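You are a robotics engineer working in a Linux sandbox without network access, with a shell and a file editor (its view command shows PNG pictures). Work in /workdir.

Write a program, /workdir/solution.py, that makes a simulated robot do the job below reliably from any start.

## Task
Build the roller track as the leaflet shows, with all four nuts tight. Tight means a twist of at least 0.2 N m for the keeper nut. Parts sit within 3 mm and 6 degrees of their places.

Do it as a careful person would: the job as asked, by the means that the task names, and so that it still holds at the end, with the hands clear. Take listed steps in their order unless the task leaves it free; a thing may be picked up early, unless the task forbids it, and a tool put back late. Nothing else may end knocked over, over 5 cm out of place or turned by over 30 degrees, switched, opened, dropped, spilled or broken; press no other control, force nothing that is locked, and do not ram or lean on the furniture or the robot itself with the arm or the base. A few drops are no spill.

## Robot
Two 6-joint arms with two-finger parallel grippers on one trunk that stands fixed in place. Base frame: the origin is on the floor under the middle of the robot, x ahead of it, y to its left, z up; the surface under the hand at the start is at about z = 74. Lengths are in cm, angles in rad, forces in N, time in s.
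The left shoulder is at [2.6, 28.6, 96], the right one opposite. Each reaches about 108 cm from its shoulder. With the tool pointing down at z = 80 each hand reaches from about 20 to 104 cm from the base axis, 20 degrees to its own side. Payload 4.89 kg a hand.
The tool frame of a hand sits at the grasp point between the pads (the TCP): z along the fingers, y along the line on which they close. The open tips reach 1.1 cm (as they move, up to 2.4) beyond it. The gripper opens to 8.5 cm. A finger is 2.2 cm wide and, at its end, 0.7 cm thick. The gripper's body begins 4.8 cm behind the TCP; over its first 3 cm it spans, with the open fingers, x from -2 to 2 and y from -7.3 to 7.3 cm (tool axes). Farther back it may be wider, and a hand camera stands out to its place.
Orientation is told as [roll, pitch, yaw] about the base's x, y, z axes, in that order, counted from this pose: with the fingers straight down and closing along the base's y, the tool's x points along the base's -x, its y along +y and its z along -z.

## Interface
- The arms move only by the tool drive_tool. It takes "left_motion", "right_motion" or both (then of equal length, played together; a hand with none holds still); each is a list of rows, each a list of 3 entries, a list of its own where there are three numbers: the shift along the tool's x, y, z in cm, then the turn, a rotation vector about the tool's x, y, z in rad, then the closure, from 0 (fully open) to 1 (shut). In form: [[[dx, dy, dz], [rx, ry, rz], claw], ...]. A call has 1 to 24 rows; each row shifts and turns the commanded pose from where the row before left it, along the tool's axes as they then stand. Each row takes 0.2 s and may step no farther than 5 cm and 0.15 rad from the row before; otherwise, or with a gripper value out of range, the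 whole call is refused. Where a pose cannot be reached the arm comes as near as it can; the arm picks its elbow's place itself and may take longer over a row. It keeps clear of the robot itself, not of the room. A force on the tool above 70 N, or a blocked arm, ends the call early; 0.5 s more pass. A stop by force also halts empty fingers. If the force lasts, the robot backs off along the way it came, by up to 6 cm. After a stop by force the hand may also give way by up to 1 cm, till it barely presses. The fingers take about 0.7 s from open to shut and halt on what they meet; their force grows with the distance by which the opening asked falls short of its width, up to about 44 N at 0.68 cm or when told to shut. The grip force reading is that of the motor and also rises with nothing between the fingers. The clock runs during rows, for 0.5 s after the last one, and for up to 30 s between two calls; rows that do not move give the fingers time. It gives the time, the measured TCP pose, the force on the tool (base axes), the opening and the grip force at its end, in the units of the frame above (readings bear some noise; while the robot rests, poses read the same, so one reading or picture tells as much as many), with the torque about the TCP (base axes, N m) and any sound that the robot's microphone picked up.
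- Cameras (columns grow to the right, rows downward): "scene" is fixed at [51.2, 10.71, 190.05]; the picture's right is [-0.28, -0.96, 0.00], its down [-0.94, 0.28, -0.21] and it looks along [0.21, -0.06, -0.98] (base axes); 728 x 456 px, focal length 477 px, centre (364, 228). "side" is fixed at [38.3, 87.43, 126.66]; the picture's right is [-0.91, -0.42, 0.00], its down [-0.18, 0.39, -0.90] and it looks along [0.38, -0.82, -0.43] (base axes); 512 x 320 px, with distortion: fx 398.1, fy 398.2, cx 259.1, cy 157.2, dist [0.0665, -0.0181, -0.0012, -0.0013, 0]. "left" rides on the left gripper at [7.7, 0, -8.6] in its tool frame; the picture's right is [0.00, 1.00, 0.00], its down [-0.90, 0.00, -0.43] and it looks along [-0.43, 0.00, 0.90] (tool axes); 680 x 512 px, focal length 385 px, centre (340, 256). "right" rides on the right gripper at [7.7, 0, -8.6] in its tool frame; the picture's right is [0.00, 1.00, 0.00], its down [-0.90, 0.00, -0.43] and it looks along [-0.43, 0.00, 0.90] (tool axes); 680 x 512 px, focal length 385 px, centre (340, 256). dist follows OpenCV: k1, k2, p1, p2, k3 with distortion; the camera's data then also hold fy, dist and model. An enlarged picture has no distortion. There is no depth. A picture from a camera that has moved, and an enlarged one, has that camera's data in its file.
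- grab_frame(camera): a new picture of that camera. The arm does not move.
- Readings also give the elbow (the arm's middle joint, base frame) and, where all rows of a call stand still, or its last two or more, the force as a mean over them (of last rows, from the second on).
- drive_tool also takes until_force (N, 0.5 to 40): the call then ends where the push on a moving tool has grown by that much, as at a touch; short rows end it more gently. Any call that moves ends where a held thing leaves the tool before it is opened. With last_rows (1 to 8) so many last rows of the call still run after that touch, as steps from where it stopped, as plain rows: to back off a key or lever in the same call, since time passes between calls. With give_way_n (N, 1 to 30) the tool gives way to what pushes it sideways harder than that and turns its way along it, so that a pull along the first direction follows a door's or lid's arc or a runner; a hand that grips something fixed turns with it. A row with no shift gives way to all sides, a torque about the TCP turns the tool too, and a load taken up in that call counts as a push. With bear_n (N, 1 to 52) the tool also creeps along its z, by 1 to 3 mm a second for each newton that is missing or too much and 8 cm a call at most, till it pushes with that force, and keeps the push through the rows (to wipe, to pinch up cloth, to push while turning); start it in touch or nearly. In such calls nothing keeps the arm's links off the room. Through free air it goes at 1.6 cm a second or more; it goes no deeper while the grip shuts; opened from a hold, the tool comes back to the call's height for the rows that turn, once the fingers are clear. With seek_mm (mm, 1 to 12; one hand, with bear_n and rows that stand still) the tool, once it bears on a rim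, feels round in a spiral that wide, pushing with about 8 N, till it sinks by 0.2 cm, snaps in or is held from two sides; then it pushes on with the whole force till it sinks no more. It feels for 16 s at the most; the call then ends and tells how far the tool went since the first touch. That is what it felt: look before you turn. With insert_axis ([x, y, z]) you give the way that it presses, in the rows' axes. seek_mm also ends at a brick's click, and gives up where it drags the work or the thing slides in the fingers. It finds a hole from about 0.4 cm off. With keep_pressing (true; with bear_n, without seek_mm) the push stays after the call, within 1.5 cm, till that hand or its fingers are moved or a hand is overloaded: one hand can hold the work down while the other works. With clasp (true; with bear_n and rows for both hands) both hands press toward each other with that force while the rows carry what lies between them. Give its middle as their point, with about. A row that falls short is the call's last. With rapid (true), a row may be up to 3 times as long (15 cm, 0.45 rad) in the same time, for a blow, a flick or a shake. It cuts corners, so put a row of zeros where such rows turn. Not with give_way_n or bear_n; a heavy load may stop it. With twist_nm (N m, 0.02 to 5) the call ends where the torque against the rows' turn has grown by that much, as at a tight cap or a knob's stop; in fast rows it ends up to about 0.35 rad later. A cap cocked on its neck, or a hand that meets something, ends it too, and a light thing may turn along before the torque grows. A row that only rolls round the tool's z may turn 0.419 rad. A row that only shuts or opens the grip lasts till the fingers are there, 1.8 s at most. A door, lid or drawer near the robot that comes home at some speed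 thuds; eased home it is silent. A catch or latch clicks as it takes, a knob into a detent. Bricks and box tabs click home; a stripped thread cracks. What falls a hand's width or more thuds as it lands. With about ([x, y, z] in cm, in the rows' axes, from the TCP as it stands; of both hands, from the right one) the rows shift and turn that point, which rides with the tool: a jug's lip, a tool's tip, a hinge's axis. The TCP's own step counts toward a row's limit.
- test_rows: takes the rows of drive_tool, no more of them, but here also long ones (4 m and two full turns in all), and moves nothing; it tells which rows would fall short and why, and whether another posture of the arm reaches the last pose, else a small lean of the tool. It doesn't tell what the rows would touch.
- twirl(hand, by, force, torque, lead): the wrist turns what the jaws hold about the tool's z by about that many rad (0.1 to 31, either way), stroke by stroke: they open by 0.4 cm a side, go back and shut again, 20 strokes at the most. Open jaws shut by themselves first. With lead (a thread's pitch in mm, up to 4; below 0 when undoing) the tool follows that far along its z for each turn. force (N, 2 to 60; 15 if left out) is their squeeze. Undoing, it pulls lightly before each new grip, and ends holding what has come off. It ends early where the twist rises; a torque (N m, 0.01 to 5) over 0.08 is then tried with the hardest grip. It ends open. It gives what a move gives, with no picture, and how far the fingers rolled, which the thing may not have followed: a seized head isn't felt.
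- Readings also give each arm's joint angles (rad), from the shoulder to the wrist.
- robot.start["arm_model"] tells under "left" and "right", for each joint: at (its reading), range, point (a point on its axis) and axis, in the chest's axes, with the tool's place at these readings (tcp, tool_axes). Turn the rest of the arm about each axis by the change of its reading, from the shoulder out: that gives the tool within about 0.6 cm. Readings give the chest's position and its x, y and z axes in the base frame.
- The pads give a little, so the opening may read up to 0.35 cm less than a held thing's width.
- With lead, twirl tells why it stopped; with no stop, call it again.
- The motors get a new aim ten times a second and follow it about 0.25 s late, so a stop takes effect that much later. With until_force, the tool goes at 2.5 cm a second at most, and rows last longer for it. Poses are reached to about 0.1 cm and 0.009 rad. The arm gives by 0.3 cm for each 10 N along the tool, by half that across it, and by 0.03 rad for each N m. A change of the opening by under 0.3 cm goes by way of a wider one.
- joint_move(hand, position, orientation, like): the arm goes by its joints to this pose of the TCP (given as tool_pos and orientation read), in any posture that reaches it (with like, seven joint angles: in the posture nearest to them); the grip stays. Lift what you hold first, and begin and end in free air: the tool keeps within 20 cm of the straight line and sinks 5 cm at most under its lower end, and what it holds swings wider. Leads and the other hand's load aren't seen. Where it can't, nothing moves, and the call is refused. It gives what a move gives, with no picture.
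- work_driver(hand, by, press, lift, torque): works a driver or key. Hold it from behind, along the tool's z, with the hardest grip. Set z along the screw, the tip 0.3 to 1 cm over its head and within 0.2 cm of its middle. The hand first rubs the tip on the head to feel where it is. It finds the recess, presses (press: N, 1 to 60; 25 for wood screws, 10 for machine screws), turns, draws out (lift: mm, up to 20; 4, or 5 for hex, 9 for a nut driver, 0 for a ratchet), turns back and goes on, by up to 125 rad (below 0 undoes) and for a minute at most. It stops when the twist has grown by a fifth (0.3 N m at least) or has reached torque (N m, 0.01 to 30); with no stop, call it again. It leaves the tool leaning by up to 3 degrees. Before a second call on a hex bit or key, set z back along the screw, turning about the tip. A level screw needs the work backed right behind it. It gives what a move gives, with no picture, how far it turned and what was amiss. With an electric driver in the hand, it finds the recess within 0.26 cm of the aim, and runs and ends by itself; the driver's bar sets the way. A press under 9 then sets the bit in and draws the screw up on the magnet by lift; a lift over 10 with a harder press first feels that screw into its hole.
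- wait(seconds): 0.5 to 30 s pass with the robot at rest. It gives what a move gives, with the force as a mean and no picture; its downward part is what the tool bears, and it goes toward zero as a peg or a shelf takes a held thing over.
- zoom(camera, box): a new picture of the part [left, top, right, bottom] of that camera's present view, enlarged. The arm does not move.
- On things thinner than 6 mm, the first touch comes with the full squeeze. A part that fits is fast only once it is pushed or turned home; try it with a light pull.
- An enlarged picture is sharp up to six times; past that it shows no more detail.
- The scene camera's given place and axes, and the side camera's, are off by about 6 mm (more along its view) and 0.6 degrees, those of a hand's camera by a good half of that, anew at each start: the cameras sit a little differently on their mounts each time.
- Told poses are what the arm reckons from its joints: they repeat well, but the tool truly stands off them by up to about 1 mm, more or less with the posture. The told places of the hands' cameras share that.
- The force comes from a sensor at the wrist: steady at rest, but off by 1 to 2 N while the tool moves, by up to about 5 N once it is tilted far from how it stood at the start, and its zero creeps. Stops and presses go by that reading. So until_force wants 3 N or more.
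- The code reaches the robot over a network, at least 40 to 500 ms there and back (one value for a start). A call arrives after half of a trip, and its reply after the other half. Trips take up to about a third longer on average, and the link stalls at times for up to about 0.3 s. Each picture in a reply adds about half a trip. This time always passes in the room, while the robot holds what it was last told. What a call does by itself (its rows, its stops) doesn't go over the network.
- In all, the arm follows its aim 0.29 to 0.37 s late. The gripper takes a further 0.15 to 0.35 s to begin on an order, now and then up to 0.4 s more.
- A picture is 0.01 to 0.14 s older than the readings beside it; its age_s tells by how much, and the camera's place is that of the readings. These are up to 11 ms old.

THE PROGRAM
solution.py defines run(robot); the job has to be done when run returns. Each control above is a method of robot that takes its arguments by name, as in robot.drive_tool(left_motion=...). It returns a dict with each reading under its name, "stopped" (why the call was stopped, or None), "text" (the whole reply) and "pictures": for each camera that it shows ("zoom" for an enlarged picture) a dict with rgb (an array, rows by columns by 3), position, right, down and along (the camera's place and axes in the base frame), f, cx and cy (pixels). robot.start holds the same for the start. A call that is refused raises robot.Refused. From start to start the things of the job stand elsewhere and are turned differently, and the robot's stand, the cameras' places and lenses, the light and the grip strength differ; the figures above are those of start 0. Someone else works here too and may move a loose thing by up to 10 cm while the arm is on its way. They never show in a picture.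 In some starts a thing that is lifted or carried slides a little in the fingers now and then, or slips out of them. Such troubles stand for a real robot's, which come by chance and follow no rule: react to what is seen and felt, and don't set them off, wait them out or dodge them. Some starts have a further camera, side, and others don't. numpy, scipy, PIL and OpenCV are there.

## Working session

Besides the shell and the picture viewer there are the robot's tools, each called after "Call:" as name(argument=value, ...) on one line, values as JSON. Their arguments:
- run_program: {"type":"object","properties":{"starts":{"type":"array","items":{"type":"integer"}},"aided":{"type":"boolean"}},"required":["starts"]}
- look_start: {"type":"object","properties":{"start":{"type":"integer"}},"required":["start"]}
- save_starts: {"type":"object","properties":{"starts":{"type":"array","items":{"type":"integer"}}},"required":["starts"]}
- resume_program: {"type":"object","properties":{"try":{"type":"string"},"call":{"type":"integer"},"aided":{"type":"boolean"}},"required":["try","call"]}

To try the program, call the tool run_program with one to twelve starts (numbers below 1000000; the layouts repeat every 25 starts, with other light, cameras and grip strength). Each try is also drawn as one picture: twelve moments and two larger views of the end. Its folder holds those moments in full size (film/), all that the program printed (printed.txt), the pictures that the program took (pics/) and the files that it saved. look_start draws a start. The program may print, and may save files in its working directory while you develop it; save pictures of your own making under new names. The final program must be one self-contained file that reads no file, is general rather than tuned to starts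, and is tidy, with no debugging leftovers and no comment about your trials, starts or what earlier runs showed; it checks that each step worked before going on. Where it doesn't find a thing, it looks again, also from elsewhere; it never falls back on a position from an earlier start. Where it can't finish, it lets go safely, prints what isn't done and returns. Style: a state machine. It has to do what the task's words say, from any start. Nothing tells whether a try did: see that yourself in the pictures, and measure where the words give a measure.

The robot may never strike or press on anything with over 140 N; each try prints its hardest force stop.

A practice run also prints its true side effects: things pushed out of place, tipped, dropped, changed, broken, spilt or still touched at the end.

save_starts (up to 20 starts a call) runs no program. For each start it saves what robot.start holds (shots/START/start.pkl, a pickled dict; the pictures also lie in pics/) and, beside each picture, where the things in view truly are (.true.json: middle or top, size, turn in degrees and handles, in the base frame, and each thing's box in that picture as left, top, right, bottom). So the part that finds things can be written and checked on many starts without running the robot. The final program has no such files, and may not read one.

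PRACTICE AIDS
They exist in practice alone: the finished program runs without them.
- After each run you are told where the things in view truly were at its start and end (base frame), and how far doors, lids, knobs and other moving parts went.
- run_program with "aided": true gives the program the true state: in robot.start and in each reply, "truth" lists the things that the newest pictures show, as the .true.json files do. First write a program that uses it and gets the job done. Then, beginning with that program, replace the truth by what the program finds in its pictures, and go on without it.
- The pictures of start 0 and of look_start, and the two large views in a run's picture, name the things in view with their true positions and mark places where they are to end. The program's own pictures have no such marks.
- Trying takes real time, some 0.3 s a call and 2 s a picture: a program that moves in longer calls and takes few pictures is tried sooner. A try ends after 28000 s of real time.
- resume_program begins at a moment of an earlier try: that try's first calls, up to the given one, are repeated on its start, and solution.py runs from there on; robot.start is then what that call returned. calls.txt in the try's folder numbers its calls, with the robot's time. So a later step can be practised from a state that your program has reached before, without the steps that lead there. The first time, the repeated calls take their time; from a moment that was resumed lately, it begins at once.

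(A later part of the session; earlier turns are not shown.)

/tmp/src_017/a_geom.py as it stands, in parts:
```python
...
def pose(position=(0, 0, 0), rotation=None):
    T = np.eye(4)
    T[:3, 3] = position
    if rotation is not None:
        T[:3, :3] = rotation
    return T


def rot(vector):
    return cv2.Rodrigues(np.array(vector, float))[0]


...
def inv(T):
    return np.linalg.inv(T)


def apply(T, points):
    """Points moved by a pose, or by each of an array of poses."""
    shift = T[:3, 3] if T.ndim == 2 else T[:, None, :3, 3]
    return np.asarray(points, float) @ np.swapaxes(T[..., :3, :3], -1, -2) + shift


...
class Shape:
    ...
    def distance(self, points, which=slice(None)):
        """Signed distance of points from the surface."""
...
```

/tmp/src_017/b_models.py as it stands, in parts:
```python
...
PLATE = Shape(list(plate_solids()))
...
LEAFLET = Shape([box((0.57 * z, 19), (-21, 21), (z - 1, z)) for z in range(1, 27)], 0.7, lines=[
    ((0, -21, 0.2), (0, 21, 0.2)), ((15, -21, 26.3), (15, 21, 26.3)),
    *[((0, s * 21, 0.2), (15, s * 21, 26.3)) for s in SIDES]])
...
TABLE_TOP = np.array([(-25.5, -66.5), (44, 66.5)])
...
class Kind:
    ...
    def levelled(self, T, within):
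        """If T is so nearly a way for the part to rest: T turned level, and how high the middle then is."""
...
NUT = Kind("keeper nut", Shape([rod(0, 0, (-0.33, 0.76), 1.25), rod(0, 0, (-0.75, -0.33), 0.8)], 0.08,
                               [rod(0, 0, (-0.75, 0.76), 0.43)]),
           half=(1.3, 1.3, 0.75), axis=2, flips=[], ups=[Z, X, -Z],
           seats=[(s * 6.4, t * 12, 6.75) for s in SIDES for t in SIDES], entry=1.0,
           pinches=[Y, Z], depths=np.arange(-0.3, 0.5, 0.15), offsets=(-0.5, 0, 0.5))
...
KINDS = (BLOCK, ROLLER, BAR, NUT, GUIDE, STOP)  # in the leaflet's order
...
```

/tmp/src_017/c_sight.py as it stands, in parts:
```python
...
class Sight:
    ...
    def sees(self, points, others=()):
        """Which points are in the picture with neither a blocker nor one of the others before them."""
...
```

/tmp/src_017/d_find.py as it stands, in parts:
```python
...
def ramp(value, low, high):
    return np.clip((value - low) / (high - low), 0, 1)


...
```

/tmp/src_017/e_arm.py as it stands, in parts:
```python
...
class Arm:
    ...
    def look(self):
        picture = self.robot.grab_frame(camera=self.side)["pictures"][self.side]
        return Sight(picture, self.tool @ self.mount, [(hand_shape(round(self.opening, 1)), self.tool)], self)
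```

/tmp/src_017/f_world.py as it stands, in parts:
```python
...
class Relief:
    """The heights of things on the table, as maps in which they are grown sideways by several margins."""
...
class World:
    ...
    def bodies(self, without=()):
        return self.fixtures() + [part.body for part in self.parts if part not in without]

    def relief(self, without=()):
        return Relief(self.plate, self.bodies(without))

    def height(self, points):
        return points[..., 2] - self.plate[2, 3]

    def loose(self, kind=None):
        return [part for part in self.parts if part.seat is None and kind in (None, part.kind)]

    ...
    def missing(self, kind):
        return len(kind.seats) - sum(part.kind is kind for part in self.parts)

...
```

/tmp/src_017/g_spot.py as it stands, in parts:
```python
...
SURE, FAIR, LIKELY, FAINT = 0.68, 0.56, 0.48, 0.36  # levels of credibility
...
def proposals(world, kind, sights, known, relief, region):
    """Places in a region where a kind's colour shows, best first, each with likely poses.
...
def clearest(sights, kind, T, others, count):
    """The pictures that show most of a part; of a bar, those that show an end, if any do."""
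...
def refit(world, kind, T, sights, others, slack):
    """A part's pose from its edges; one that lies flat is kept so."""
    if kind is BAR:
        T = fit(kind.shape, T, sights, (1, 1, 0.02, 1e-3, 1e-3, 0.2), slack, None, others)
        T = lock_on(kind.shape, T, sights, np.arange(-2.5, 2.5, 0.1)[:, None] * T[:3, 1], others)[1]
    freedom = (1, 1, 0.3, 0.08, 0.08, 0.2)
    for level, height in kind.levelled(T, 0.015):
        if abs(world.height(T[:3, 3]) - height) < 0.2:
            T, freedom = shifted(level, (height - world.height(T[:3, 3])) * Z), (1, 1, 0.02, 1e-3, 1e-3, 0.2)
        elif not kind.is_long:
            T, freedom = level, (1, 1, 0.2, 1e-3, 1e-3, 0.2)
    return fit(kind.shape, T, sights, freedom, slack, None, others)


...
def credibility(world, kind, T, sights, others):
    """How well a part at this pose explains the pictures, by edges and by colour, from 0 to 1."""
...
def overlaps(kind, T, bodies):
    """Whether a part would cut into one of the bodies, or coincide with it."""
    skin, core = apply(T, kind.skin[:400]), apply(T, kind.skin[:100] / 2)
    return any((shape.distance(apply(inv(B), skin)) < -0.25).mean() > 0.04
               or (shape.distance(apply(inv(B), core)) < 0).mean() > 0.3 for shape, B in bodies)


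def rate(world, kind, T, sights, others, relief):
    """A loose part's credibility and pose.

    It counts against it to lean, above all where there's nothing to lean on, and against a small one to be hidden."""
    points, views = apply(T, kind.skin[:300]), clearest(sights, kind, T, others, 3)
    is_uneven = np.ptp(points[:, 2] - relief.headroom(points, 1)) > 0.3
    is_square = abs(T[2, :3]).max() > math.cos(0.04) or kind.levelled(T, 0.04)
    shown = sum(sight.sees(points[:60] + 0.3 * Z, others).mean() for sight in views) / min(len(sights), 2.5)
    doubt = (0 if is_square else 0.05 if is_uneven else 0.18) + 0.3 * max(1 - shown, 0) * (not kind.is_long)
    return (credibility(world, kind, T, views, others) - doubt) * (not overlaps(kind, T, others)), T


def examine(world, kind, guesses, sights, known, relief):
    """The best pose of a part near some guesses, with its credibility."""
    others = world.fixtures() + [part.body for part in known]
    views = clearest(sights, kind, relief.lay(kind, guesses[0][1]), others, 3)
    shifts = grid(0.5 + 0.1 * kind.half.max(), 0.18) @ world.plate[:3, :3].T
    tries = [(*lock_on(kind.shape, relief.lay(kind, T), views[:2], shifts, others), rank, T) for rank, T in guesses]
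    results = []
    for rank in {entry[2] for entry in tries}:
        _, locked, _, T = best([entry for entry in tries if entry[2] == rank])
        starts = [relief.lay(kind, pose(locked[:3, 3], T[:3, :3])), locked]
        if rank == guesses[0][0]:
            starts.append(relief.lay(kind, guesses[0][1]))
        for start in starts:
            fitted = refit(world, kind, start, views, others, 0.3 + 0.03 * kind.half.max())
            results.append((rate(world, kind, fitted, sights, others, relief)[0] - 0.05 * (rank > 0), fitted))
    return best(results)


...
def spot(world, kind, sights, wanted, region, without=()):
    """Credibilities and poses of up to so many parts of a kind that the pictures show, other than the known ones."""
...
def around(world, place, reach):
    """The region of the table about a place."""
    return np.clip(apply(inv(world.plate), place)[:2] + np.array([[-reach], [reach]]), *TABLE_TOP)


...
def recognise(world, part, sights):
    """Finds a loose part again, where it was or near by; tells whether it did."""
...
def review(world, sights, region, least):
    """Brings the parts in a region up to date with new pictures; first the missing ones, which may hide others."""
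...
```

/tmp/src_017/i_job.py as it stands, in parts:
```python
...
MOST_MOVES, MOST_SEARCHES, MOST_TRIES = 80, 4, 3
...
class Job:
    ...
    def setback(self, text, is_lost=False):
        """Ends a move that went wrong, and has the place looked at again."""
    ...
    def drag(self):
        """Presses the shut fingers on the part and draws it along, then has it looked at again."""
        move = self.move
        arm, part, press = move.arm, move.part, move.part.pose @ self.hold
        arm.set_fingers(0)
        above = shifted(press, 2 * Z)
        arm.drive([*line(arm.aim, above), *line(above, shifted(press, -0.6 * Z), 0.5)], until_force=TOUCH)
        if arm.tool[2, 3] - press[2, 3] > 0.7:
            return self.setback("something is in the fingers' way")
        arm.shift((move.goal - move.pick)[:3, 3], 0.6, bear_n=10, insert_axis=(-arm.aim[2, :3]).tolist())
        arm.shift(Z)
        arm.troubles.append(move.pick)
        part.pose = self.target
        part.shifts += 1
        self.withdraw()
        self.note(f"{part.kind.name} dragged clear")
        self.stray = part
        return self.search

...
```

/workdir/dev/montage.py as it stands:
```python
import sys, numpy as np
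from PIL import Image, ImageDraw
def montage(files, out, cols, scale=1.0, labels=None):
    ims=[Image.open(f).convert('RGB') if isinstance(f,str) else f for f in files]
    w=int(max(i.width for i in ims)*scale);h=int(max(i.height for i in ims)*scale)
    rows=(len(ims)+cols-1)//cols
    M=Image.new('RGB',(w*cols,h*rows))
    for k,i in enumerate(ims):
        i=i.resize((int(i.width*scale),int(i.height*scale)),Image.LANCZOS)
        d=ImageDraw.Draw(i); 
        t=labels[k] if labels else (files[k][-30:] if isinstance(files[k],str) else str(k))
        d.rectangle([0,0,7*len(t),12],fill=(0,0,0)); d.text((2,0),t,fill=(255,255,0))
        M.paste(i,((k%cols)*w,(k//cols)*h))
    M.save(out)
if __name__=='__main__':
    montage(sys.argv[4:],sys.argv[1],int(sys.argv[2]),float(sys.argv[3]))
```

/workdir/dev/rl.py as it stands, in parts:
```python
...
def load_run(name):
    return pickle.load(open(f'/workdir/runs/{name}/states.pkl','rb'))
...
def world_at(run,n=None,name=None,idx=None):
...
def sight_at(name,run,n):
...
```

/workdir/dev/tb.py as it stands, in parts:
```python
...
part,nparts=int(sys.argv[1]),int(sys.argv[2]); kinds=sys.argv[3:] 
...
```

```bash
cd /workdir && cat dev/z6.py dev/rl.py dev/lib.py dev/ev.sh dev/tr.sh; dev/ev.sh 017_start169 . 200 | tail -70 | cut -c1-200
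```

```text
"""z6.py run call: replays the first stage of a search."""
from rl import *
for name,n0 in zip(sys.argv[1::2],map(int,sys.argv[2::2])):
    run=load_run(name); S=run['states']; i=[k for k,(n,nm,d) in enumerate(S) if n>=n0 and nm=='search'][0]
    w,arms,d=world_at(run,idx=i); ss=[sight_at(name,run,l[0]) for l in run['looks'] if S[i][0]<l[0]<=S[i+1][0]][:3]
    before=list(w.parts); t0=time.time(); review(w,ss,around(w,d['counts'][1],25),SURE); P=inv(w.plate)
    print(name,S[i][0],'new',[(p.kind.name,apply(P,p.place).round(1)) for p in w.parts if p not in before],'gone',[p.kind.name for p in before if p not in w.parts],'missing',[k.name for k in KINDS if w.missing(k)],f'{time.time()-t0:.0f}s')
from lib import *
def load_run(name):
    return pickle.load(open(f'/workdir/runs/{name}/states.pkl','rb'))
class J: pass
def world_at(run,n=None,name=None,idx=None):
    if idx is None:
        idx=[i for i,(k,nm,d) in enumerate(run['states']) if (n is None or k==n) and (name is None or nm==name)][-1]
    d=run['states'][idx][2]
    w=World(); w.plate,w.leaflet=d['plate'],d['leaflet']
    for nm,T,seat,f in d['parts']:
        p=Part(KIND[nm],T); p.seat=seat; p.failures=f; w.parts.append(p)
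    r=dict(run['start']); arms=[Arm(None,r,'right'),Arm(None,r,'left')]
    for a,v in zip(arms,d['arms']): _,a.mount,a.tint,a.home,a.keep_off,a.claw=v
    return w,arms,d
def sight_at(name,run,n):
    e=[l for l in run['looks'] if l[0]==n][0]
    _,side,tool,mount,tint,op,f,c=e
    grabs=sorted(k for k in run['truths'])
    files=sorted((f for f in glob.glob(f'/workdir/runs/{name}/pics/*.png') if not os.path.basename(f).startswith('000')),key=lambda f:int(os.path.basename(f).split('_')[0]))
    fn=files[grabs.index(n)+len(files)-len(grabs)]; assert side in fn
    a=FakeArm(side); a.tool=tool; a.mount=mount; a.tint=tint
    s=Sight(dict(rgb=np.array(Image.open(fn).convert('RGB')),f=f,cx=c[0]+.5,cy=c[1]+.5),tool@mount,[(hand_shape(round(op,1)),tool)],a); s.n=n
    return s
import sys,pickle,glob,time,json,os
for f in sorted(glob.glob(os.environ.get('SRC','/workdir/src')+'/*.py')): exec(compile(open(f).read(),f,'exec'))
from PIL import Image
from montage import montage
np.set_printoptions(precision=3,suppress=True,linewidth=200)
def draw(s,items,gain=1.2,scale=1,others=()):
    im=np.clip(s.rgb*float(gain),0,255).astype(np.uint8)
    if scale!=1: im=cv2.resize(im,None,fx=scale,fy=scale,interpolation=cv2.INTER_CUBIC)
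    for sh,T,col in items:
        P,uv,n=s.outline(sh,T,others,limit=5000)
        uv=np.round((uv+0.5)*scale-0.5).astype(int); im[uv[:,1],uv[:,0]]=col
    return Image.fromarray(im)
def shot(s): return pickle.load(open(f'/workdir/shots/{s}/start.pkl','rb'))
def told(p): return pose(p['position'],np.array([p['right'],p['down'],p['along']]).T)
class FakeArm:
    def __init__(s,side): s.side=side; s.mount=MOUNT; s.tool=None
def load_survey(n):
    st,plate,leaf,log,truth=pickle.load(open(f'/workdir/runs/006_start{n}/survey.pkl','rb'))
    arms={s:FakeArm(s) for s in ('left','right')}
    sights=[]
    for side,tool,op,pic,tr,target in log:
        a=arms[side]; a.tool=tool
        sights.append(Sight(pic,tool@a.mount,[(hand_shape(round(op,1)),tool)],a))
        sights[-1].told=told(pic)
    return st,plate,leaf,arms,sights,truth
SURV=[1,2,3,4,5,6,7,9,10,11,12,13]
KIND={k.name:k for k in KINDS}
def load_cal(n):
    st,plate,leaf,arms,sights,truth=load_survey(n)
    P,m,cams=pickle.load(open('/workdir/dev/calib.pkl','rb'))[n]
    for s,c in zip(sights,cams): s.camera=c
    for k in arms:
        arms[k].mount=m[k]; arms[k].tint=np.median([table_tint(s) for s in sights if s.arm is arms[k]],0)
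    w=World(); w.plate=P; w.leaflet=leaf
    return st,w,sights,truth
def true_pose(t):
    k=KIND[t['name']]; yaw=math.radians(t['yaw'])
    yaw+=np.pi/2
    return k,pose(t['centre'],rot(yaw*Z))
def silhouette(s,shape,T):
    m=np.zeros(s.rgb.shape[:2],np.uint8)
    for h in shape.hulls:
        P=apply(T,h)
        if ((P-s.eye)@s.camera[:3,2]).min()<1: continue
        cv2.fillConvexPoly(m,cv2.convexHull(np.round(s.project(P)).astype(np.int32)),1)
    return m
def crop(s,items,centre,r=3.0,size=240,others=(),gain=1.6):
    c=s.project(centre); h=r*s.scale(centre); k=size/(2*h)
    M=np.array([[k,0,size/2-k*c[0]],[0,k,size/2-k*c[1]]])
    im=np.clip(cv2.warpAffine(s.rgb,M,(size,size),flags=cv2.INTER_CUBIC)*float(gain),0,255).astype(np.uint8)
    for sh,T,col in items:
        P,uv,n=s.outline(sh,T,others,limit=5000)
        uv=np.round(uv*k+M[:,2]).astype(int); uv=uv[((uv>=0)&(uv<size)).all(1)]; im[uv[:,1],uv[:,0]]=col
    return Image.fromarray(im)
def true_world(n):
    st,w,sights,truth=load_cal(n)
    r=dict(st); arms=[Arm(None,r,'right'),Arm(None,r,'left')]
    choose_homes(w,arms)
    f=f'/workdir/dev/parts{n}.pkl'
    if not os.path.exists(f):
        for kind in (BAR,STOP,ROLLER,BLOCK,GUIDE,NUT): w.parts+=spot(w,kind,sights,len(kind.seats))
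        pickle.dump([(p.kind.name,p.pose) for p in w.parts],open(f,'wb'))
    w.parts=[Part(KIND[k],T) for k,T in pickle.load(open(f,'rb'))]
    return w,arms
def tiltdeg(T): return round(math.degrees(math.acos(min(1,-T[2,2]))))
def dry_run(w,arms,verbose=True):
    out=[]
    for kind in KINDS:
        n=0
        while w.free_seats(kind):
            t0=time.time(); n+=1
            m=plan(w,arms,kind) if w.loose(kind) and n<14 else None
            if m is None: out.append(f'NO PLAN {kind.name} {w.free_seats(kind)} {[p.place.round() for p in w.loose(kind)]}'); break
            G=inv(m.part.pose)@m.pick
            out.append(f"{m.part.kind.name.split()[0][:2]}{m.part.kind.name.split()[1][:2]}>{m.seat}{m.arm.side[0]} c{m.cost:.1f} w{m.width} t{tiltdeg(m.pick)}/{tiltdeg(m.goal)} r{m.room} {time.time()-t0:.0f}s")
            m.part.pose=m.goal@inv(G); m.part.seat=m.seat
    return out
#!/bin/bash
# ev.sh run pattern [count]: events from the first match on
grep -n "DROP\|^\* \|\] approach\|\] search\|recognise keeper nut\|Traceback" /workdir/runs/$1/trace.txt | awk "/$2/{f=1} f" | sed -e 's/keeper //; s/it slipped out of the fingers/slipped/; s/approach //; s/recognise /r /; s/, /,/g; s/    / /' | cut -c1-${4:-125} | head -${3:-40}
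#!/bin/bash
# tr.sh run from to
sed -n "$2,$3p" /workdir/runs/$1/trace.txt | grep -v 'grab_frame' | sed -e 's/the commanded pose.*//; s/drive_tool //; s/stopped in row/STOP/; s/the force on the tool changed by as much as was asked/force/; s/ (right hand)//; s/ (left hand)//; s/ M \[[^]]*\]//; s/{.until_force.: 5.0}/UF/; s/ {} / /; s/rows /r/; s/claw /c/' | cut -c1-${4:-170}
1369:[750] nut [73.6,4.6,74.8] -> None right cost 8.5 w 2.6 room 3 tilt 45/45 hold [0.92,-0.92,-1.79]
1372: r nut True [73.67,4.66,74.76] moved [0.047,0.0] merit 0.82
1380:* 2220 nut: slipped
1384:[759] search
1397:[765] nut [74.4,3.5,74.8] -> None right cost 8.8 w 2.6 room 2 tilt 45/45 hold [1.12,-0.65,-1.79]
1400: r nut True [74.4,3.53,74.75] moved [0.053,0.0] merit 0.77
1419: r nut True [70.32,8.29,75.29] moved [0.418,0.003] merit 0.73
1420:* 2271 nut set down on the table
1422:[779] guide roller [75.0,12.3,76.0] -> None right cost 1.4 w 2.8 room 3 tilt 0/0 hold [0.0,-0.0,1.67]
1444:* 2304 guide roller set down on the table
1446:[791] nut [70.3,8.3,75.3] -> None left cost 0.9 w 1.5 room 3 tilt 0/0 hold [1.99,-0.0,-0.0]
1451: r nut True [70.36,8.34,75.29] moved [0.061,0.001] merit 0.83
1468: r nut True [70.0,8.05,75.29] moved [0.024,0.003] merit 0.84
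1469:* 2344 nut set down on the table
1471:[805] nut [70.0,8.1,75.3] -> None left cost 10.7 w 2.6 room 3 tilt 53/38 hold [1.45,0.0,1.89]
1474: r nut True [70.03,8.07,75.29] moved [0.036,0.002] merit 0.82
1491: r nut True [70.11,8.01,74.75] moved [0.113,0.0] merit 0.94
1492:* 2372 nut set down on the table
1494:[817] nut [70.1,8.0,74.8] -> 3 left cost 5.0 w 2.6 room 3 tilt 7/8 hold [-0.27,0.0,2.07]
1497: r nut True [70.06,8.01,74.75] moved [0.055,0.0] merit 0.89
1506:* 2392 nut: slipped
1510:[827] search
1523:[833] nut [104.7,-3.5,75.3] -> None right cost 8.6 w 0.0 room 0 tilt 46/46 hold [3.72,-0.4,0.88]
1527: r nut True [104.75,-3.45,75.29] moved [0.055,0.067] merit 0.89
1536:* 2438 nut dragged clear
1537:[843] search
1545: r nut True [99.51,-3.56,75.28] moved [0.27,0.012] merit 0.95
1547:[850] nut [99.5,-3.6,75.3] -> None right cost 4.8 w 2.6 room 3 tilt 23/23 hold [1.79,-0.0,0.74]
1550: r nut True [99.49,-3.58,75.29] moved [0.034,0.004] merit 0.98
1558:* 2467 nut: slipped
1562:[859] search
1575:[865] nut [98.0,0.1,74.8] -> None right cost 7.2 w 2.6 room 3 tilt 23/23 hold [-0.83,-0.22,2.07]
1578: r nut True [98.01,0.07,74.75] moved [0.014,0.0] merit 0.96
1595: r nut True [70.05,-12.93,74.75] moved [0.046,0.004] merit 0.95
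1596:* 2512 nut set down on the table
1598:[877] nut [70.1,-12.9,74.7] -> 3 left cost 5.0 w 2.6 room 3 tilt 7/8 hold [0.24,-0.14,2.07]
1602: r nut True [70.07,-12.97,74.75] moved [0.039,0.0] merit 0.94
1612:* 2539 nut: slipped
1616:[889] search
1630:[895] nut [90.3,11.4,74.8] -> None left cost 9.1 w 2.6 room 2 tilt 45/45 hold [0.0,1.29,-1.79]
1634: r nut True [90.32,11.41,74.75] moved [0.055,0.0] merit 0.67
1652: r nut True [67.04,5.0,75.29] moved [0.075,0.009] merit 0.77
1653:* 2591 nut set down on the table
1655:[909] nut [67.0,5.0,75.3] -> None left cost 0.9 w 1.5 room 3 tilt 0/0 hold [0.0,1.99,0.0]
1658: r nut True [67.09,4.99,75.29] moved [0.052,0.002] merit 0.9
1675: r nut True [66.99,5.02,75.29] moved [0.03,0.009] merit 0.83
1676:* 2627 nut set down on the table
1678:[921] nut [67.0,5.0,75.3] -> None left cost 10.7 w 2.6 room 3 tilt 60/30 hold [-0.0,1.12,1.94]
1681: r nut True [67.02,5.0,75.29] moved [0.039,0.0] merit 0.87
1698: r nut True [67.12,-7.0,74.75] moved [0.1,0.001] merit 0.94
1699:* 2656 nut set down on the table
1701:[933] nut [67.1,-7.0,74.7] -> 3 left cost 5.0 w 2.6 room 3 tilt 7/8 hold [-0.07,-0.26,2.07]
1704: r nut True [67.09,-6.97,74.75] moved [0.042,0.0] merit 0.94
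1727:* 2840 nut: it didn't get tight
1731:[950] search
1745:[957] nut [91.4,2.0,80.8] -> 3 left cost 5.8 w 2.6 room 3 tilt 8/8 hold [-0.19,0.19,2.07]
1750: r nut True [91.42,1.97,80.76] moved [0.018,0.001] merit 0.91
1762:* 2890 nut in place
1764:[966] search
1798:[994] nut [58.8,-62.1,75.3] -> None right cost 1.7 w 1.5 room 3 tilt 18/0 hold [1.89,-0.61,0.0]
1803: r nut True [58.75,-61.86,75.29] moved [0.197,0.084] merit 0.65
1808:* 2997 nut: the fingers missed it
1812:[1003] search
1820:[1009] nut [58.8,-61.9,75.3] -> None right cost 3.4 w 2.6 room 3 tilt 10/8 hold [2.06,-0.22,-0.27]
1823: r nut False [58.66,-61.82,75.29] moved [0.102,0.185] merit 0.1
1824:* 3016 nut: not where it was
1827:[1013] search
1869:[1047] search
1909:[1080] search
1952:[1115] search
```

```bash
cd /workdir && python - <<'E'
import re
p='src/g_spot.py'; s=open(p).read()
s=s.replace("""        if abs(world.height(T[:3, 3]) - height) < 0.2:
            T, freedom""","""        if world.height(T[:3, 3]) < height + 0.2:
            T, freedom""")
s=s.replace('''    It counts against it to lean, above all where there's nothing to lean on, and against a small one to be hidden."""
    points, views = apply(T, kind.skin[:300]), clearest(sights, kind, T, others, 3)
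    is_uneven = np.ptp(points[:, 2] - relief.headroom(points, 1)) > 0.3
    is_square = abs(T[2, :3]).max() > math.cos(0.04) or kind.levelled(T, 0.04)
    shown = sum(sight.sees(points[:60] + 0.3 * Z, others).mean() for sight in views) / min(len(sights), 2.5)
    doubt = (0 if is_square else 0.05 if is_uneven else 0.18) + 0.3 * max(1 - shown, 0) * (not kind.is_long)
    return (credibility(world, kind, T, views, others) - doubt) * (not overlaps(kind, T, others)), T
''','''    It counts against it to lean, above all where there's nothing to lean on, to hover, and to be small and hidden."""
    points, views = apply(T, kind.skin[:300]), clearest(sights, kind, T, others, 3)
    if world.height(points).min() < -0.25 or overlaps(kind, T, others):
        return 0.0, T
    headroom = relief.headroom(points, 1)
    is_uneven = np.ptp(points[:, 2] - headroom) > 0.3
    is_square = abs(T[2, :3]).max() > math.cos(0.04) or kind.levelled(T, 0.04)
    shown = sum(sight.sees(points[:60] + 0.3 * Z, others).mean() for sight in views) / min(len(sights), 2.5)
    doubt = (0 if is_square else 0.05 if is_uneven else 0.18) + 0.1 * (headroom.min() > 0.3)
    return credibility(world, kind, T, views, others) - doubt - 0.3 * max(1 - shown, 0) * (not kind.is_long), T
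''')
open(p,'w').write(s)
E
cd dev && grep -n "search" ../runs/017_start159/trace.txt | head -20; grep -n "afresh" ../runs/017_start159/trace.txt | head -3;  grep -n "afresh" ../runs/017_start169/trace.txt | head
```

```text
113:[65] search
251:[132] search
365:[188] search
523:[266] search
562:[285] search
602:[306] search
689:[351] search
841:[444] search
912:[484] search
941:[500] search
1074:[580] search
1133:* 1742 keeper nut: to be taken afresh
1195:* 1780 keeper nut: to be taken afresh
1259:* 1822 keeper nut: to be taken afresh
993:* 1519 keeper nut: to be taken afresh
1054:* 1569 keeper nut: to be taken afresh
1099:* 1611 keeper nut: to be taken afresh
1238:* 2016 keeper nut: to be taken afresh
```

```bash
cd /workdir/dev && export OPENBLAS_NUM_THREADS=1; (timeout 500 python z6.py 017_start159 580 > o1.txt 2>&1 &  timeout 500 python z6.py 017_start169 476 > o2.txt 2>&1; wait); cat o1.txt o2.txt; cd ..; dev/ev.sh 017_start169 . 200 | grep -n "" | sed -n '55,100p' | cut -c1-160
```

```text
017_start159 580 new [] gone [] missing [] 31s
017_start169 476 new [('keeper nut', array([ -3.6, -17.2,   2.2]))] gone [] missing ['keeper nut'] 29s
55:704: r nut True [96.08,-43.82,74.75] moved [0.039,0.0] merit 0.88
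56:712: DROP nut [-6.0,-12.0,11.0]
57:713:* 947 nut: slipped
58:717:[366] search
59:729: r nut True [89.35,-31.06,74.74] moved [0.037,0.0] merit 0.81
60:763: r nut True [103.26,-52.29,74.75] moved [0.027,0.0] merit 0.92
61:764: r nut True [89.37,-31.06,74.77] moved [0.031,0.0] merit 0.82
62:774:[404] nut [103.3,-52.3,74.8] -> None right cost 6.1 w 2.6 room 3 tilt 15/15 hold [-0.54,0.0,2.02]
63:777: r nut True [103.33,-52.29,74.75] moved [0.066,0.0] merit 0.93
64:794: r nut True [70.02,-19.09,74.75] moved [0.146,0.003] merit 0.95
65:795:* 1116 nut set down on the table
66:797:[416] nut [70.0,-19.1,74.7] -> 3 left cost 4.5 w 2.6 room 3 tilt 8/8 hold [-0.19,0.19,2.07]
67:801: r nut True [70.05,-19.06,74.74] moved [0.048,0.0] merit 0.96
68:809:* 1138 nut: slipped
69:813:[426] search
70:858: r nut True [89.36,-31.07,74.75] moved [0.023,0.0] merit 0.81
71:859: r nut True [67.56,-22.54,74.73] moved [0.02,0.0] merit 0.78
72:870:[466] nut [89.4,-31.1,74.8] -> None right cost 8.5 w 2.6 room 3 tilt 45/45 hold [-0.0,-1.29,-1.79]
73:874: r nut True [89.38,-31.02,74.75] moved [0.054,0.0] merit 0.66
74:882:* 1323 nut: slipped
75:886:[476] search
76:897: r nut True [67.56,-22.55,74.77] moved [0.041,0.0] merit 0.83
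77:931: r nut True [67.59,-22.57,74.3] moved [0.467,3.126] merit 0.81
78:932: r nut True [81.35,-27.23,76.11] moved [0.054,0.017] merit 0.84
79:942:[514] nut [67.6,-22.6,74.3] -> 3 left cost 5.0 w 2.6 room 3 tilt 8/8 hold [-0.16,0.27,2.37]
80:947: r nut True [67.57,-22.59,74.36] moved [0.061,0.012] merit 0.85
81:993:* 1519 nut: to be taken afresh
82:1006: r nut True [70.03,-3.96,74.39] moved [0.069,0.003] merit 0.89
83:1007:* 1532 nut set down on the table
84:1009:[551] nut [70.0,-4.0,74.4] -> 3 left cost 5.0 w 2.6 room 3 tilt 8/8 hold [-0.15,0.25,2.22]
85:1012: r nut True [70.02,-3.97,74.39] moved [0.011,0.0] merit 0.85
86:1054:* 1569 nut: to be taken afresh
87:1067: r nut True [70.04,-4.01,74.36] moved [0.068,0.003] merit 0.89
88:1068:* 1582 nut set down on the table
89:1070:[582] nut [70.0,-4.0,74.4] -> 3 left cost 5.2 w 2.6 room 3 tilt 7/8 hold [0.15,-0.25,2.22]
90:1073: r nut True [70.0,-3.97,74.49] moved [0.141,0.0] merit 0.93
91:1099:* 1611 nut: to be taken afresh
92:1103:* 1618 nut: slipped
93:1107:[602] search
94:1152: r nut True [81.43,-27.2,76.16] moved [0.095,0.015] merit 0.74
95:1153: r nut True [84.69,-26.89,77.33] moved [0.122,0.197] merit 0.54
96:1164:[642] nut [81.4,-27.2,76.2] -> 2 right cost 6.7 w 2.6 room 2 tilt 53/0 hold [0.0,-0.0,2.39]
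97:1168: r nut True [81.28,-27.29,76.2] moved [0.182,0.056] merit 0.9
98:1197:* 1962 nut in place
99:1199:[659] nut [74.4,3.6,75.3] -> None right cost 11.0 w 2.6 room 2 tilt 53/38 hold [1.45,-0.15,1.89]
100:1202: r nut True [74.39,3.54,75.29] moved [0.039,0.014] merit 0.78
```

```bash
cd /workdir/dev && cat > z8.py <<'E'
"""z8.py run call: replays a whole search and lists the loose parts."""
from rl import *
for name,n0 in zip(sys.argv[1::2],map(int,sys.argv[2::2])):
    run=load_run(name); S=run['states']; i=[k for k,(n,nm,d) in enumerate(S) if n>=n0 and nm=='search'][0]
    w,arms,d=world_at(run,idx=i); ss=[sight_at(name,run,l[0]) for l in run['looks'] if S[i][0]<l[0]<=S[i+1][0]]
    t0=time.time(); P=inv(w.plate); stray=d['counts'][1]
    def show(tag): print(name,S[i][0],tag,[(p.kind.name.split()[1],apply(P,p.place).round(2).tolist(),round(p.pose[2,2],2)) for p in w.loose() if p.kind is NUT],'missing',[k.name for k in KINDS if w.missing(k)],f'{time.time()-t0:.0f}s',flush=True)
    show('before')
    if stray is not None: review(w,ss[:3],around(w,stray,25),SURE); show('close')
    if len(ss)>3: review(w,ss,TABLE_TOP,LIKELY); show('full')
E
export OPENBLAS_NUM_THREADS=1; (timeout 560 python z8.py 017_start159 580 > o1.txt 2>&1 &  timeout 560 python z8.py 017_start169 476 > o2.txt 2>&1; wait); cat o1.txt o2.txt; cd ..; dev/ev.sh 017_start159 '580. search' 12
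```

```text
017_start159 580 before [('nut', [6.65, -16.46, 2.3], np.float64(-0.0))] missing [] 0s
017_start159 580 close [('nut', [7.3, -15.46, 1.55], np.float64(0.95))] missing [] 20s
017_start169 476 before [('nut', [-17.44, -12.54, 0.74], np.float64(-1.0))] missing ['keeper nut'] 0s
017_start169 476 close [('nut', [-17.44, -12.55, 0.78], np.float64(-1.0)), ('nut', [-3.64, -17.22, 2.17], np.float64(0.63))] missing ['keeper nut'] 19s
017_start169 476 full [('nut', [-17.43, -12.57, 0.75], np.float64(-1.0)), ('nut', [-3.65, -17.22, 2.12], np.float64(0.62)), ('nut', [-0.37, -16.82, 3.25], np.float64(0.12))] missing [] 50s
1074:[580] search
1082: r nut True [92.28,-15.48,75.47] moved [1.409,1.689] merit 0.74
1084:[586] nut [92.3,-15.5,75.5] -> None right cost 6.8 w 2.6 room 2 tilt 8/22 hold [0.65,0.65,2.21]
1087: r nut True [92.2,-15.37,75.43] moved [0.151,0.324] merit 0.85
1089:[588] nut [92.2,-15.4,75.4] -> 0 right cost 2.8 w 2.6 room 2 tilt 0/0 hold [0.0,0.0,2.09]
1092: r nut True [92.19,-15.37,75.39] moved [0.045,0.0] merit 0.84
1133:* 1742 nut: to be taken afresh
1147: r nut True [70.01,-11.98,74.23] moved [0.048,0.002] merit 0.82
1148:* 1753 nut set down on the table
1150:[614] nut [70.0,-12.0,74.2] -> 0 right cost 2.5 w 2.6 room 3 tilt 0/0 hold [-0.0,0.0,2.24]
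1153: r nut True [70.02,-11.99,74.22] moved [0.017,0.0] merit 0.78
1195:* 1780 nut: to be taken afresh
```

```bash
cd /workdir/dev && cat vw.py && export OPENBLAS_NUM_THREADS=1; timeout 200 python vw.py 017_start159 580 590 7.3 -15.46 1.6 3 6 2.0
```

```text
"""vw.py run from to x y z r [count] [gain]: crops about a point in the plate's frame, from the pictures that are nearest."""
from rl import *
name=sys.argv[1]; a,b=int(sys.argv[2]),int(sys.argv[3]); p=list(map(float,sys.argv[4:7])); r=float(sys.argv[7]); cnt=int(sys.argv[8]) if len(sys.argv)>8 else 6; gain=float(sys.argv[9]) if len(sys.argv)>9 else 1.8
run=load_run(name); w,arms,d=world_at(run,idx=[i for i,(n,nm,d) in enumerate(run['states']) if n<=a][-1]); c=apply(w.plate,p)
ss=[sight_at(name,run,l[0]) for l in run['looks'] if a<l[0]<=b]
ss=sorted((s for s in ss if s.frames(s.project(c),40)),key=lambda s:-s.scale(c)*unit(s.eye-c)[2]**2)[:cnt]
cols=3 if cnt<=6 else 4 if cnt<=8 else 6
montage([crop(s,[],c,r=r,size=1500//cols if cnt>6 else 440,gain=gain) for s in ss],'m1.png',cols,1,[str(s.n) for s in ss])
```

View /workdir/dev/m1.png

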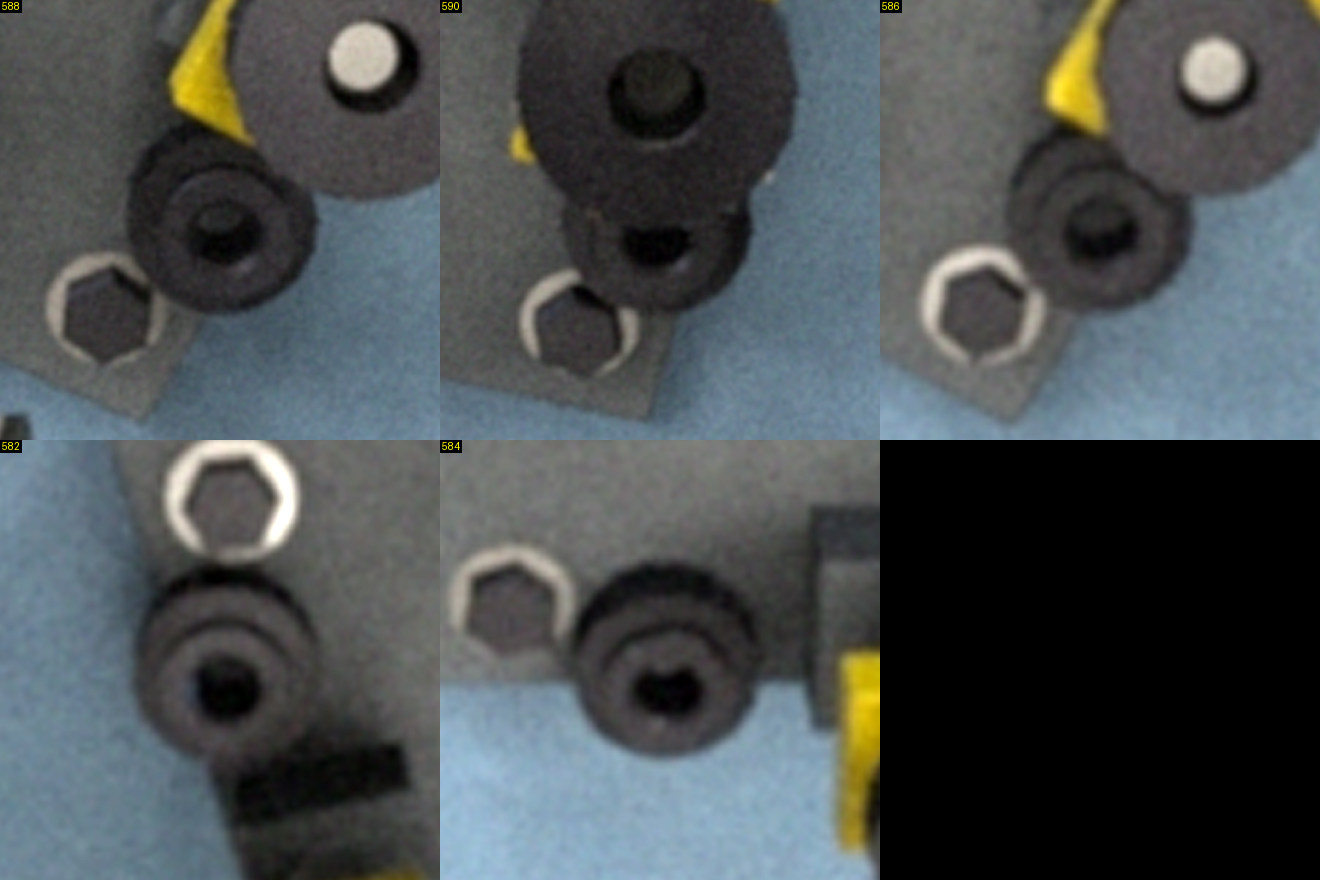

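```bash
cd /workdir/dev && cat > z9.py <<'E'
from rl import *
name,n0='017_start159',580
run=load_run(name); S=run['states']; i=[k for k,(n,nm,d) in enumerate(S) if n>=n0 and nm=='search'][0]
w,arms,d=world_at(run,idx=i); ss=[sight_at(name,run,l[0]) for l in run['looks'] if S[i][0]<l[0]<=S[i+1][0]][:3]
P=inv(w.plate); part=w.loose(NUT)[0]; others=w.bodies([part]); relief=Relief(w.plate,[b for b in others if b[0] is not LEAFLET])
def show(tag,m,T): print(tag,round(m,2),apply(P,T[:3,3]).round(2),T[2,2].round(2),'cred',round(credibility(w,NUT,T,clearest(ss,NUT,T,others,3),others),2),'rate',round(rate(w,NUT,T,ss,others,relief)[0],2),'room',relief.headroom(apply(T,NUT.skin[:300]),0).min().round(2))
T=refit(w,NUT,part.pose,ss,others,0.35); show('refit',0,T)
for m,T in spot(w,NUT,ss,1,around(w,part.place,11),[part]): show('spot',m,T)
TW=pose(0.43*Z,rot(np.pi*X))
for T0 in (T@TW,w.plate@pose((7.3,-15.46,1.75),rot(np.pi*X))):
    show('twin',0,T0); show('twin refit',0,refit(w,NUT,T0,ss,others,0.3))
known=[p for p in w.parts if p is not part]
for zone in proposals(w,NUT,ss,known,relief,around(w,part.place,11)):
    for g in zone[:6]:
        print([ (r,apply(P,T[:3,3]).round(1)) for r,T in g[:3]]); show('  ex',*examine(w,NUT,g,ss,known,relief))
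E
export OPENBLAS_NUM_THREADS=1; timeout 300 python z9.py
```

```text
refit 0 [  6.64 -16.53   2.13] 0.0 cred 0.3 rate 0.3 room -0.26
spot 0.64 [  7.3  -15.46   1.56] 0.94 cred 0.74 rate 0.69 room -0.42
twin 0 [  7.2  -15.36   1.96] -0.94 cred 0.53 rate 0.48 room -0.15
twin refit 0 [  7.19 -15.35   1.94] -0.96 cred 0.53 rate 0.48 room -0.12
twin 0 [  7.3  -15.46   1.75] -1.0 cred 0.56 rate 0.56 room -0.14
twin refit 0 [  7.23 -15.4    1.85] -1.0 cred 0.67 rate 0.67 room -0.04
[(1, array([ 10.4, -26.7,   1.3])), (1, array([ 10.4, -26.7,   1.3])), (1, array([ 10.4, -26.7,   1.3]))]
  ex 0.19 [  9.89 -27.53   2.34] 1.0 cred 0.19 rate 0.19 room -0.41
[(1, array([  8.2, -26.7,   1.3])), (1, array([  8.2, -26.7,   1.3])), (1, array([  8.2, -26.7,   1.3]))]
  ex 0.25 [  7.56 -27.5    2.36] 1.0 cred 0.25 rate 0.25 room -0.39
[(0, array([  7.2, -15.2,   0.7])), (2, array([  7.2, -15.2,   0.7])), (1, array([  7.2, -15.2,   1.3]))]
  ex 0.62 [  7.23 -15.4    1.84] -1.0 cred 0.67 rate 0.67 room -0.05
[(1, array([  3.4, -10.2,   1.3])), (1, array([  3.4, -10.2,   1.3])), (1, array([  3.4, -10.2,   1.3]))]
  ex 0.28 [  3.56 -10.84   6.45] 1.0 cred 0.28 rate 0.28 room 0.02
[(1, array([ -3.1, -10.2,   1.3])), (1, array([ -3.1, -10.2,   1.3])), (1, array([ -3.1, -10.2,   1.3]))]
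  ex 0.25 [-3.91 -9.43  6.39] 1.0 cred 0.25 rate 0.25 room -0.64
[(1, array([ 2.4, -6.5,  1.3])), (1, array([ 2.4, -6.5,  1.3])), (1, array([ 2.4, -6.5,  1.3]))]
  ex 0.29 [ 3.21 -5.84  6.98] 1.0 cred 0.29 rate 0.29 room -0.05
[(1, array([  2.2, -10.2,   1.3])), (1, array([  2.2, -10.2,   1.3])), (1, array([  2.2, -10.2,   1.3]))]
  ex 0.19 [  2.86 -11.03   6.34] 1.0 cred 0.19 rate 0.19 room 4.59
[(1, array([  0.4, -16.2,   1.3])), (1, array([  0.4, -16.2,   1.3])), (1, array([  0.4, -16.2,   1.3]))]
  ex 0.38 [  0.78 -16.32   2.98] 1.0 cred 0.38 rate 0.38 room -0.72
```

```bash
cd /workdir && python - <<'E'
p='src/g_spot.py'; s=open(p).read()
old=s[s.index('def rate('):s.index('def examine(')]
new='''def rate(world, kind, T, sights, others, relief):
    """A loose part's credibility and pose, less what speaks against it."""
    points, views = apply(T, kind.skin[:300]), clearest(sights, kind, T, others, 3)
    if world.height(points).min() < -0.25 or overlaps(kind, T, others):
        return 0.0, T
    headroom = relief.headroom(points, 1)
    is_uneven = np.ptp(points[:, 2] - headroom) > 0.3
    is_square = abs(T[2, :3]).max() > math.cos(0.04) or kind.levelled(T, 0.04)
    shown = sum(sight.sees(points[:60] + 0.3 * Z, others).mean() for sight in views) / min(len(sights), 2.5)
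    leans = 0 if is_square else 0.05 if is_uneven else 0.18
    hovers = 0.1 * (headroom.min() > 0.3)
    sinks = 0.1 * ramp(-PLATE.distance(apply(inv(world.plate), points)).min(), 0.15, 0.35)
    hides = 0 if kind.is_long else 0.3 * max(1 - shown, 0)
    return credibility(world, kind, T, views, others) - leans - hovers - sinks - hides, T


'''
s=s.replace(old,new); open(p,'w').write(s)
p='src/i_job.py'; s=open(p).read()
s=s.replace('''        part.shifts += 1
        if not recognise(self.world, part, [arm.look()]):''','''        part.shifts += 1
        if self.tries > MOST_TRIES:
            return self.setback("it may not be the way up that it seemed", is_lost=True)
        if not recognise(self.world, part, [arm.look()]):''')
open(p,'w').write(s)
E
cd dev; export OPENBLAS_NUM_THREADS=1; timeout 300 python z8.py 017_start159 580; cat mk.py tb.py tr2.py; ls -la tb*.pkl cases.pkl
```

```text
017_start159 580 before [('nut', [6.65, -16.46, 2.3], np.float64(-0.0))] missing [] 0s
017_start159 580 close [('nut', [7.23, -15.4, 1.85], np.float64(-1.0))] missing [] 23s
"""Collects the views of each search after a mishap with a small part, with the truth where known."""
from sv import *
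from cmp import things
cases=[]
for f in sorted(glob.glob('/workdir/runs/0[12][0-9]_*/states.pkl')):
    name=f.split('/')[-2]; run=load_run(name); S=run['states']; bars=None; seen=[]
    for i,(n,nm,d) in enumerate(S[:-1]):
        if nm!='search' or d['counts'][1] is None or not d['move'] or d['move'][1]=='keeper bar': continue
        kn=d['move'][1]; hint=d['counts'][1]
        al=[l[0] for l in run['looks'] if n<l[0]<=S[i+1][0]]; ns=al[:3]
        tr={tuple(np.round(t['centre'])):t for m in ns for t in things(run,m) if t['name']==kn}
        parts=[p for p in d['parts'] if not (p[0]==kn and p[2] is None and norm(p[1][:3,3]-hint)<0.1)]
        tr=[t for t in tr.values() if t['centre'][2]>70 and all(norm(p[1][:3,3]-t['centre'])>0.7 for p in parts if p[0]==kn)]
        key=tuple(np.round(tr[0]['centre'],1)) if tr else tuple(np.round(hint))
        if ('015'<name<'016' and not tr) or seen.count(key)>=(2 if name<'016' else 1): continue
        seen.append(key)
        if name.startswith('015'):
            if bars is None:
                _,w,_,ss=survey_of(name); w.parts=[p for p in w.parts if p.kind is not BAR]; bars=[('keeper bar',T,None,0) for m,T in spot(w,BAR,ss,2,TABLE_TOP)]
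            parts=[p for p in parts if p[0]!='keeper bar']+bars
        cases.append(dict(name=name,idx=i,ns=ns,all=al,kind=kn,hint=hint,truth=tr,parts=parts))
pickle.dump(cases,open('cases.pkl','wb')); print(len(cases),collections.Counter(c['kind'] for c in cases))
"""tb.py part nparts [kinds]: the benchmark of searches: the real find, then the best false one."""
from ts import *
part,nparts=int(sys.argv[1]),int(sys.argv[2]); kinds=sys.argv[3:] 
allc=pickle.load(open('cases.pkl','rb'))
sel=[k for k,c in enumerate(allc) if not kinds or any(x in c['kind'] for x in kinds)][part::nparts]
out={}
for k,c,w,kind,ss,arms in each(sel):
    t0=time.time(); reg=around(w,c['hint'],25); want=max(1,w.missing(kind)) if c['name']>'016' else 1
    found=spot(w,kind,ss,want,reg); t1=time.time()
    w.parts+=[Part(kind,T) for m,T in found if m>0.55]
    false=spot(w,kind,ss,1,reg) if found and found[-1][0]>0.55 else []
    out[k]=(found,false,t1-t0,time.time()-t1)
    pickle.dump(out,open(f'tb{part}.pkl','wb'))
"""tr2.py limReal limFalse: report of the benchmark."""
from ts import *
R={}
for f in glob.glob('tb[0-9].pkl'): R.update(pickle.load(open(f,'rb')))
C=pickle.load(open('cases.pkl','rb')); lr,lf=float(sys.argv[1]),float(sys.argv[2]); show=[]
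for kn in KIND:
    ks=[k for k in sorted(R) if C[k]['kind']==kn]
    if not ks: continue
    real=sorted(round(R[k][0][-1][0]*100) if R[k][0] else 0 for k in ks); false=sorted(round(R[k][1][0][0]*100) for k in ks if R[k][1])
    print(kn,len(ks),'real',real[:14],'med',real[len(real)//2],'false',false[-8:],'time',round(max(R[k][2] for k in ks)),round(max(R[k][3] for k in ks)))
    for k in ks:
        f,g=R[k][:2]; t=C[k]['truth']
        err=min(norm(f[-1][1][:3,3]-x['centre']) for x in t) if t and f else 0
        if f and (f[-1][0]<lr or err>0.4): show.append((k,'R',*f[-1],err))
        if g and g[0][0]>lf: show.append((k,'F',*g[0],0))
ims=[];lab=[]
for k,c,w,kind,ss,arms in each([s[0] for s in show]):
    for _,tag,m,T,err in [s for s in show if s[0]==k]:
        print(k,c['name'][:3]+c['name'][9:],tag,f'{m:.2f} e{err:.1f}',apply(inv(w.plate),T[:3,3]).round(1),end='; ')
        for s in clearest(ss,kind,T,w.bodies(),2): ims.append(crop(s,[(kind.shape,T,(255,0,0))],T[:3,3],r=1.8+kind.half.max(),size=190,others=w.bodies(),gain=1.3)); lab.append(f'{k}{tag} {m:.2f}')
if ims: montage(ims[:56],'m1.png',8,1,lab)
-rw-r--r-- 1 agent agent 274481 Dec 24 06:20 cases.pkl
-rw-r--r-- 1 agent agent  15827 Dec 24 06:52 tb0.pkl
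-rw-r--r-- 1 agent agent  11499 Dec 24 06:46 tb1.pkl
```

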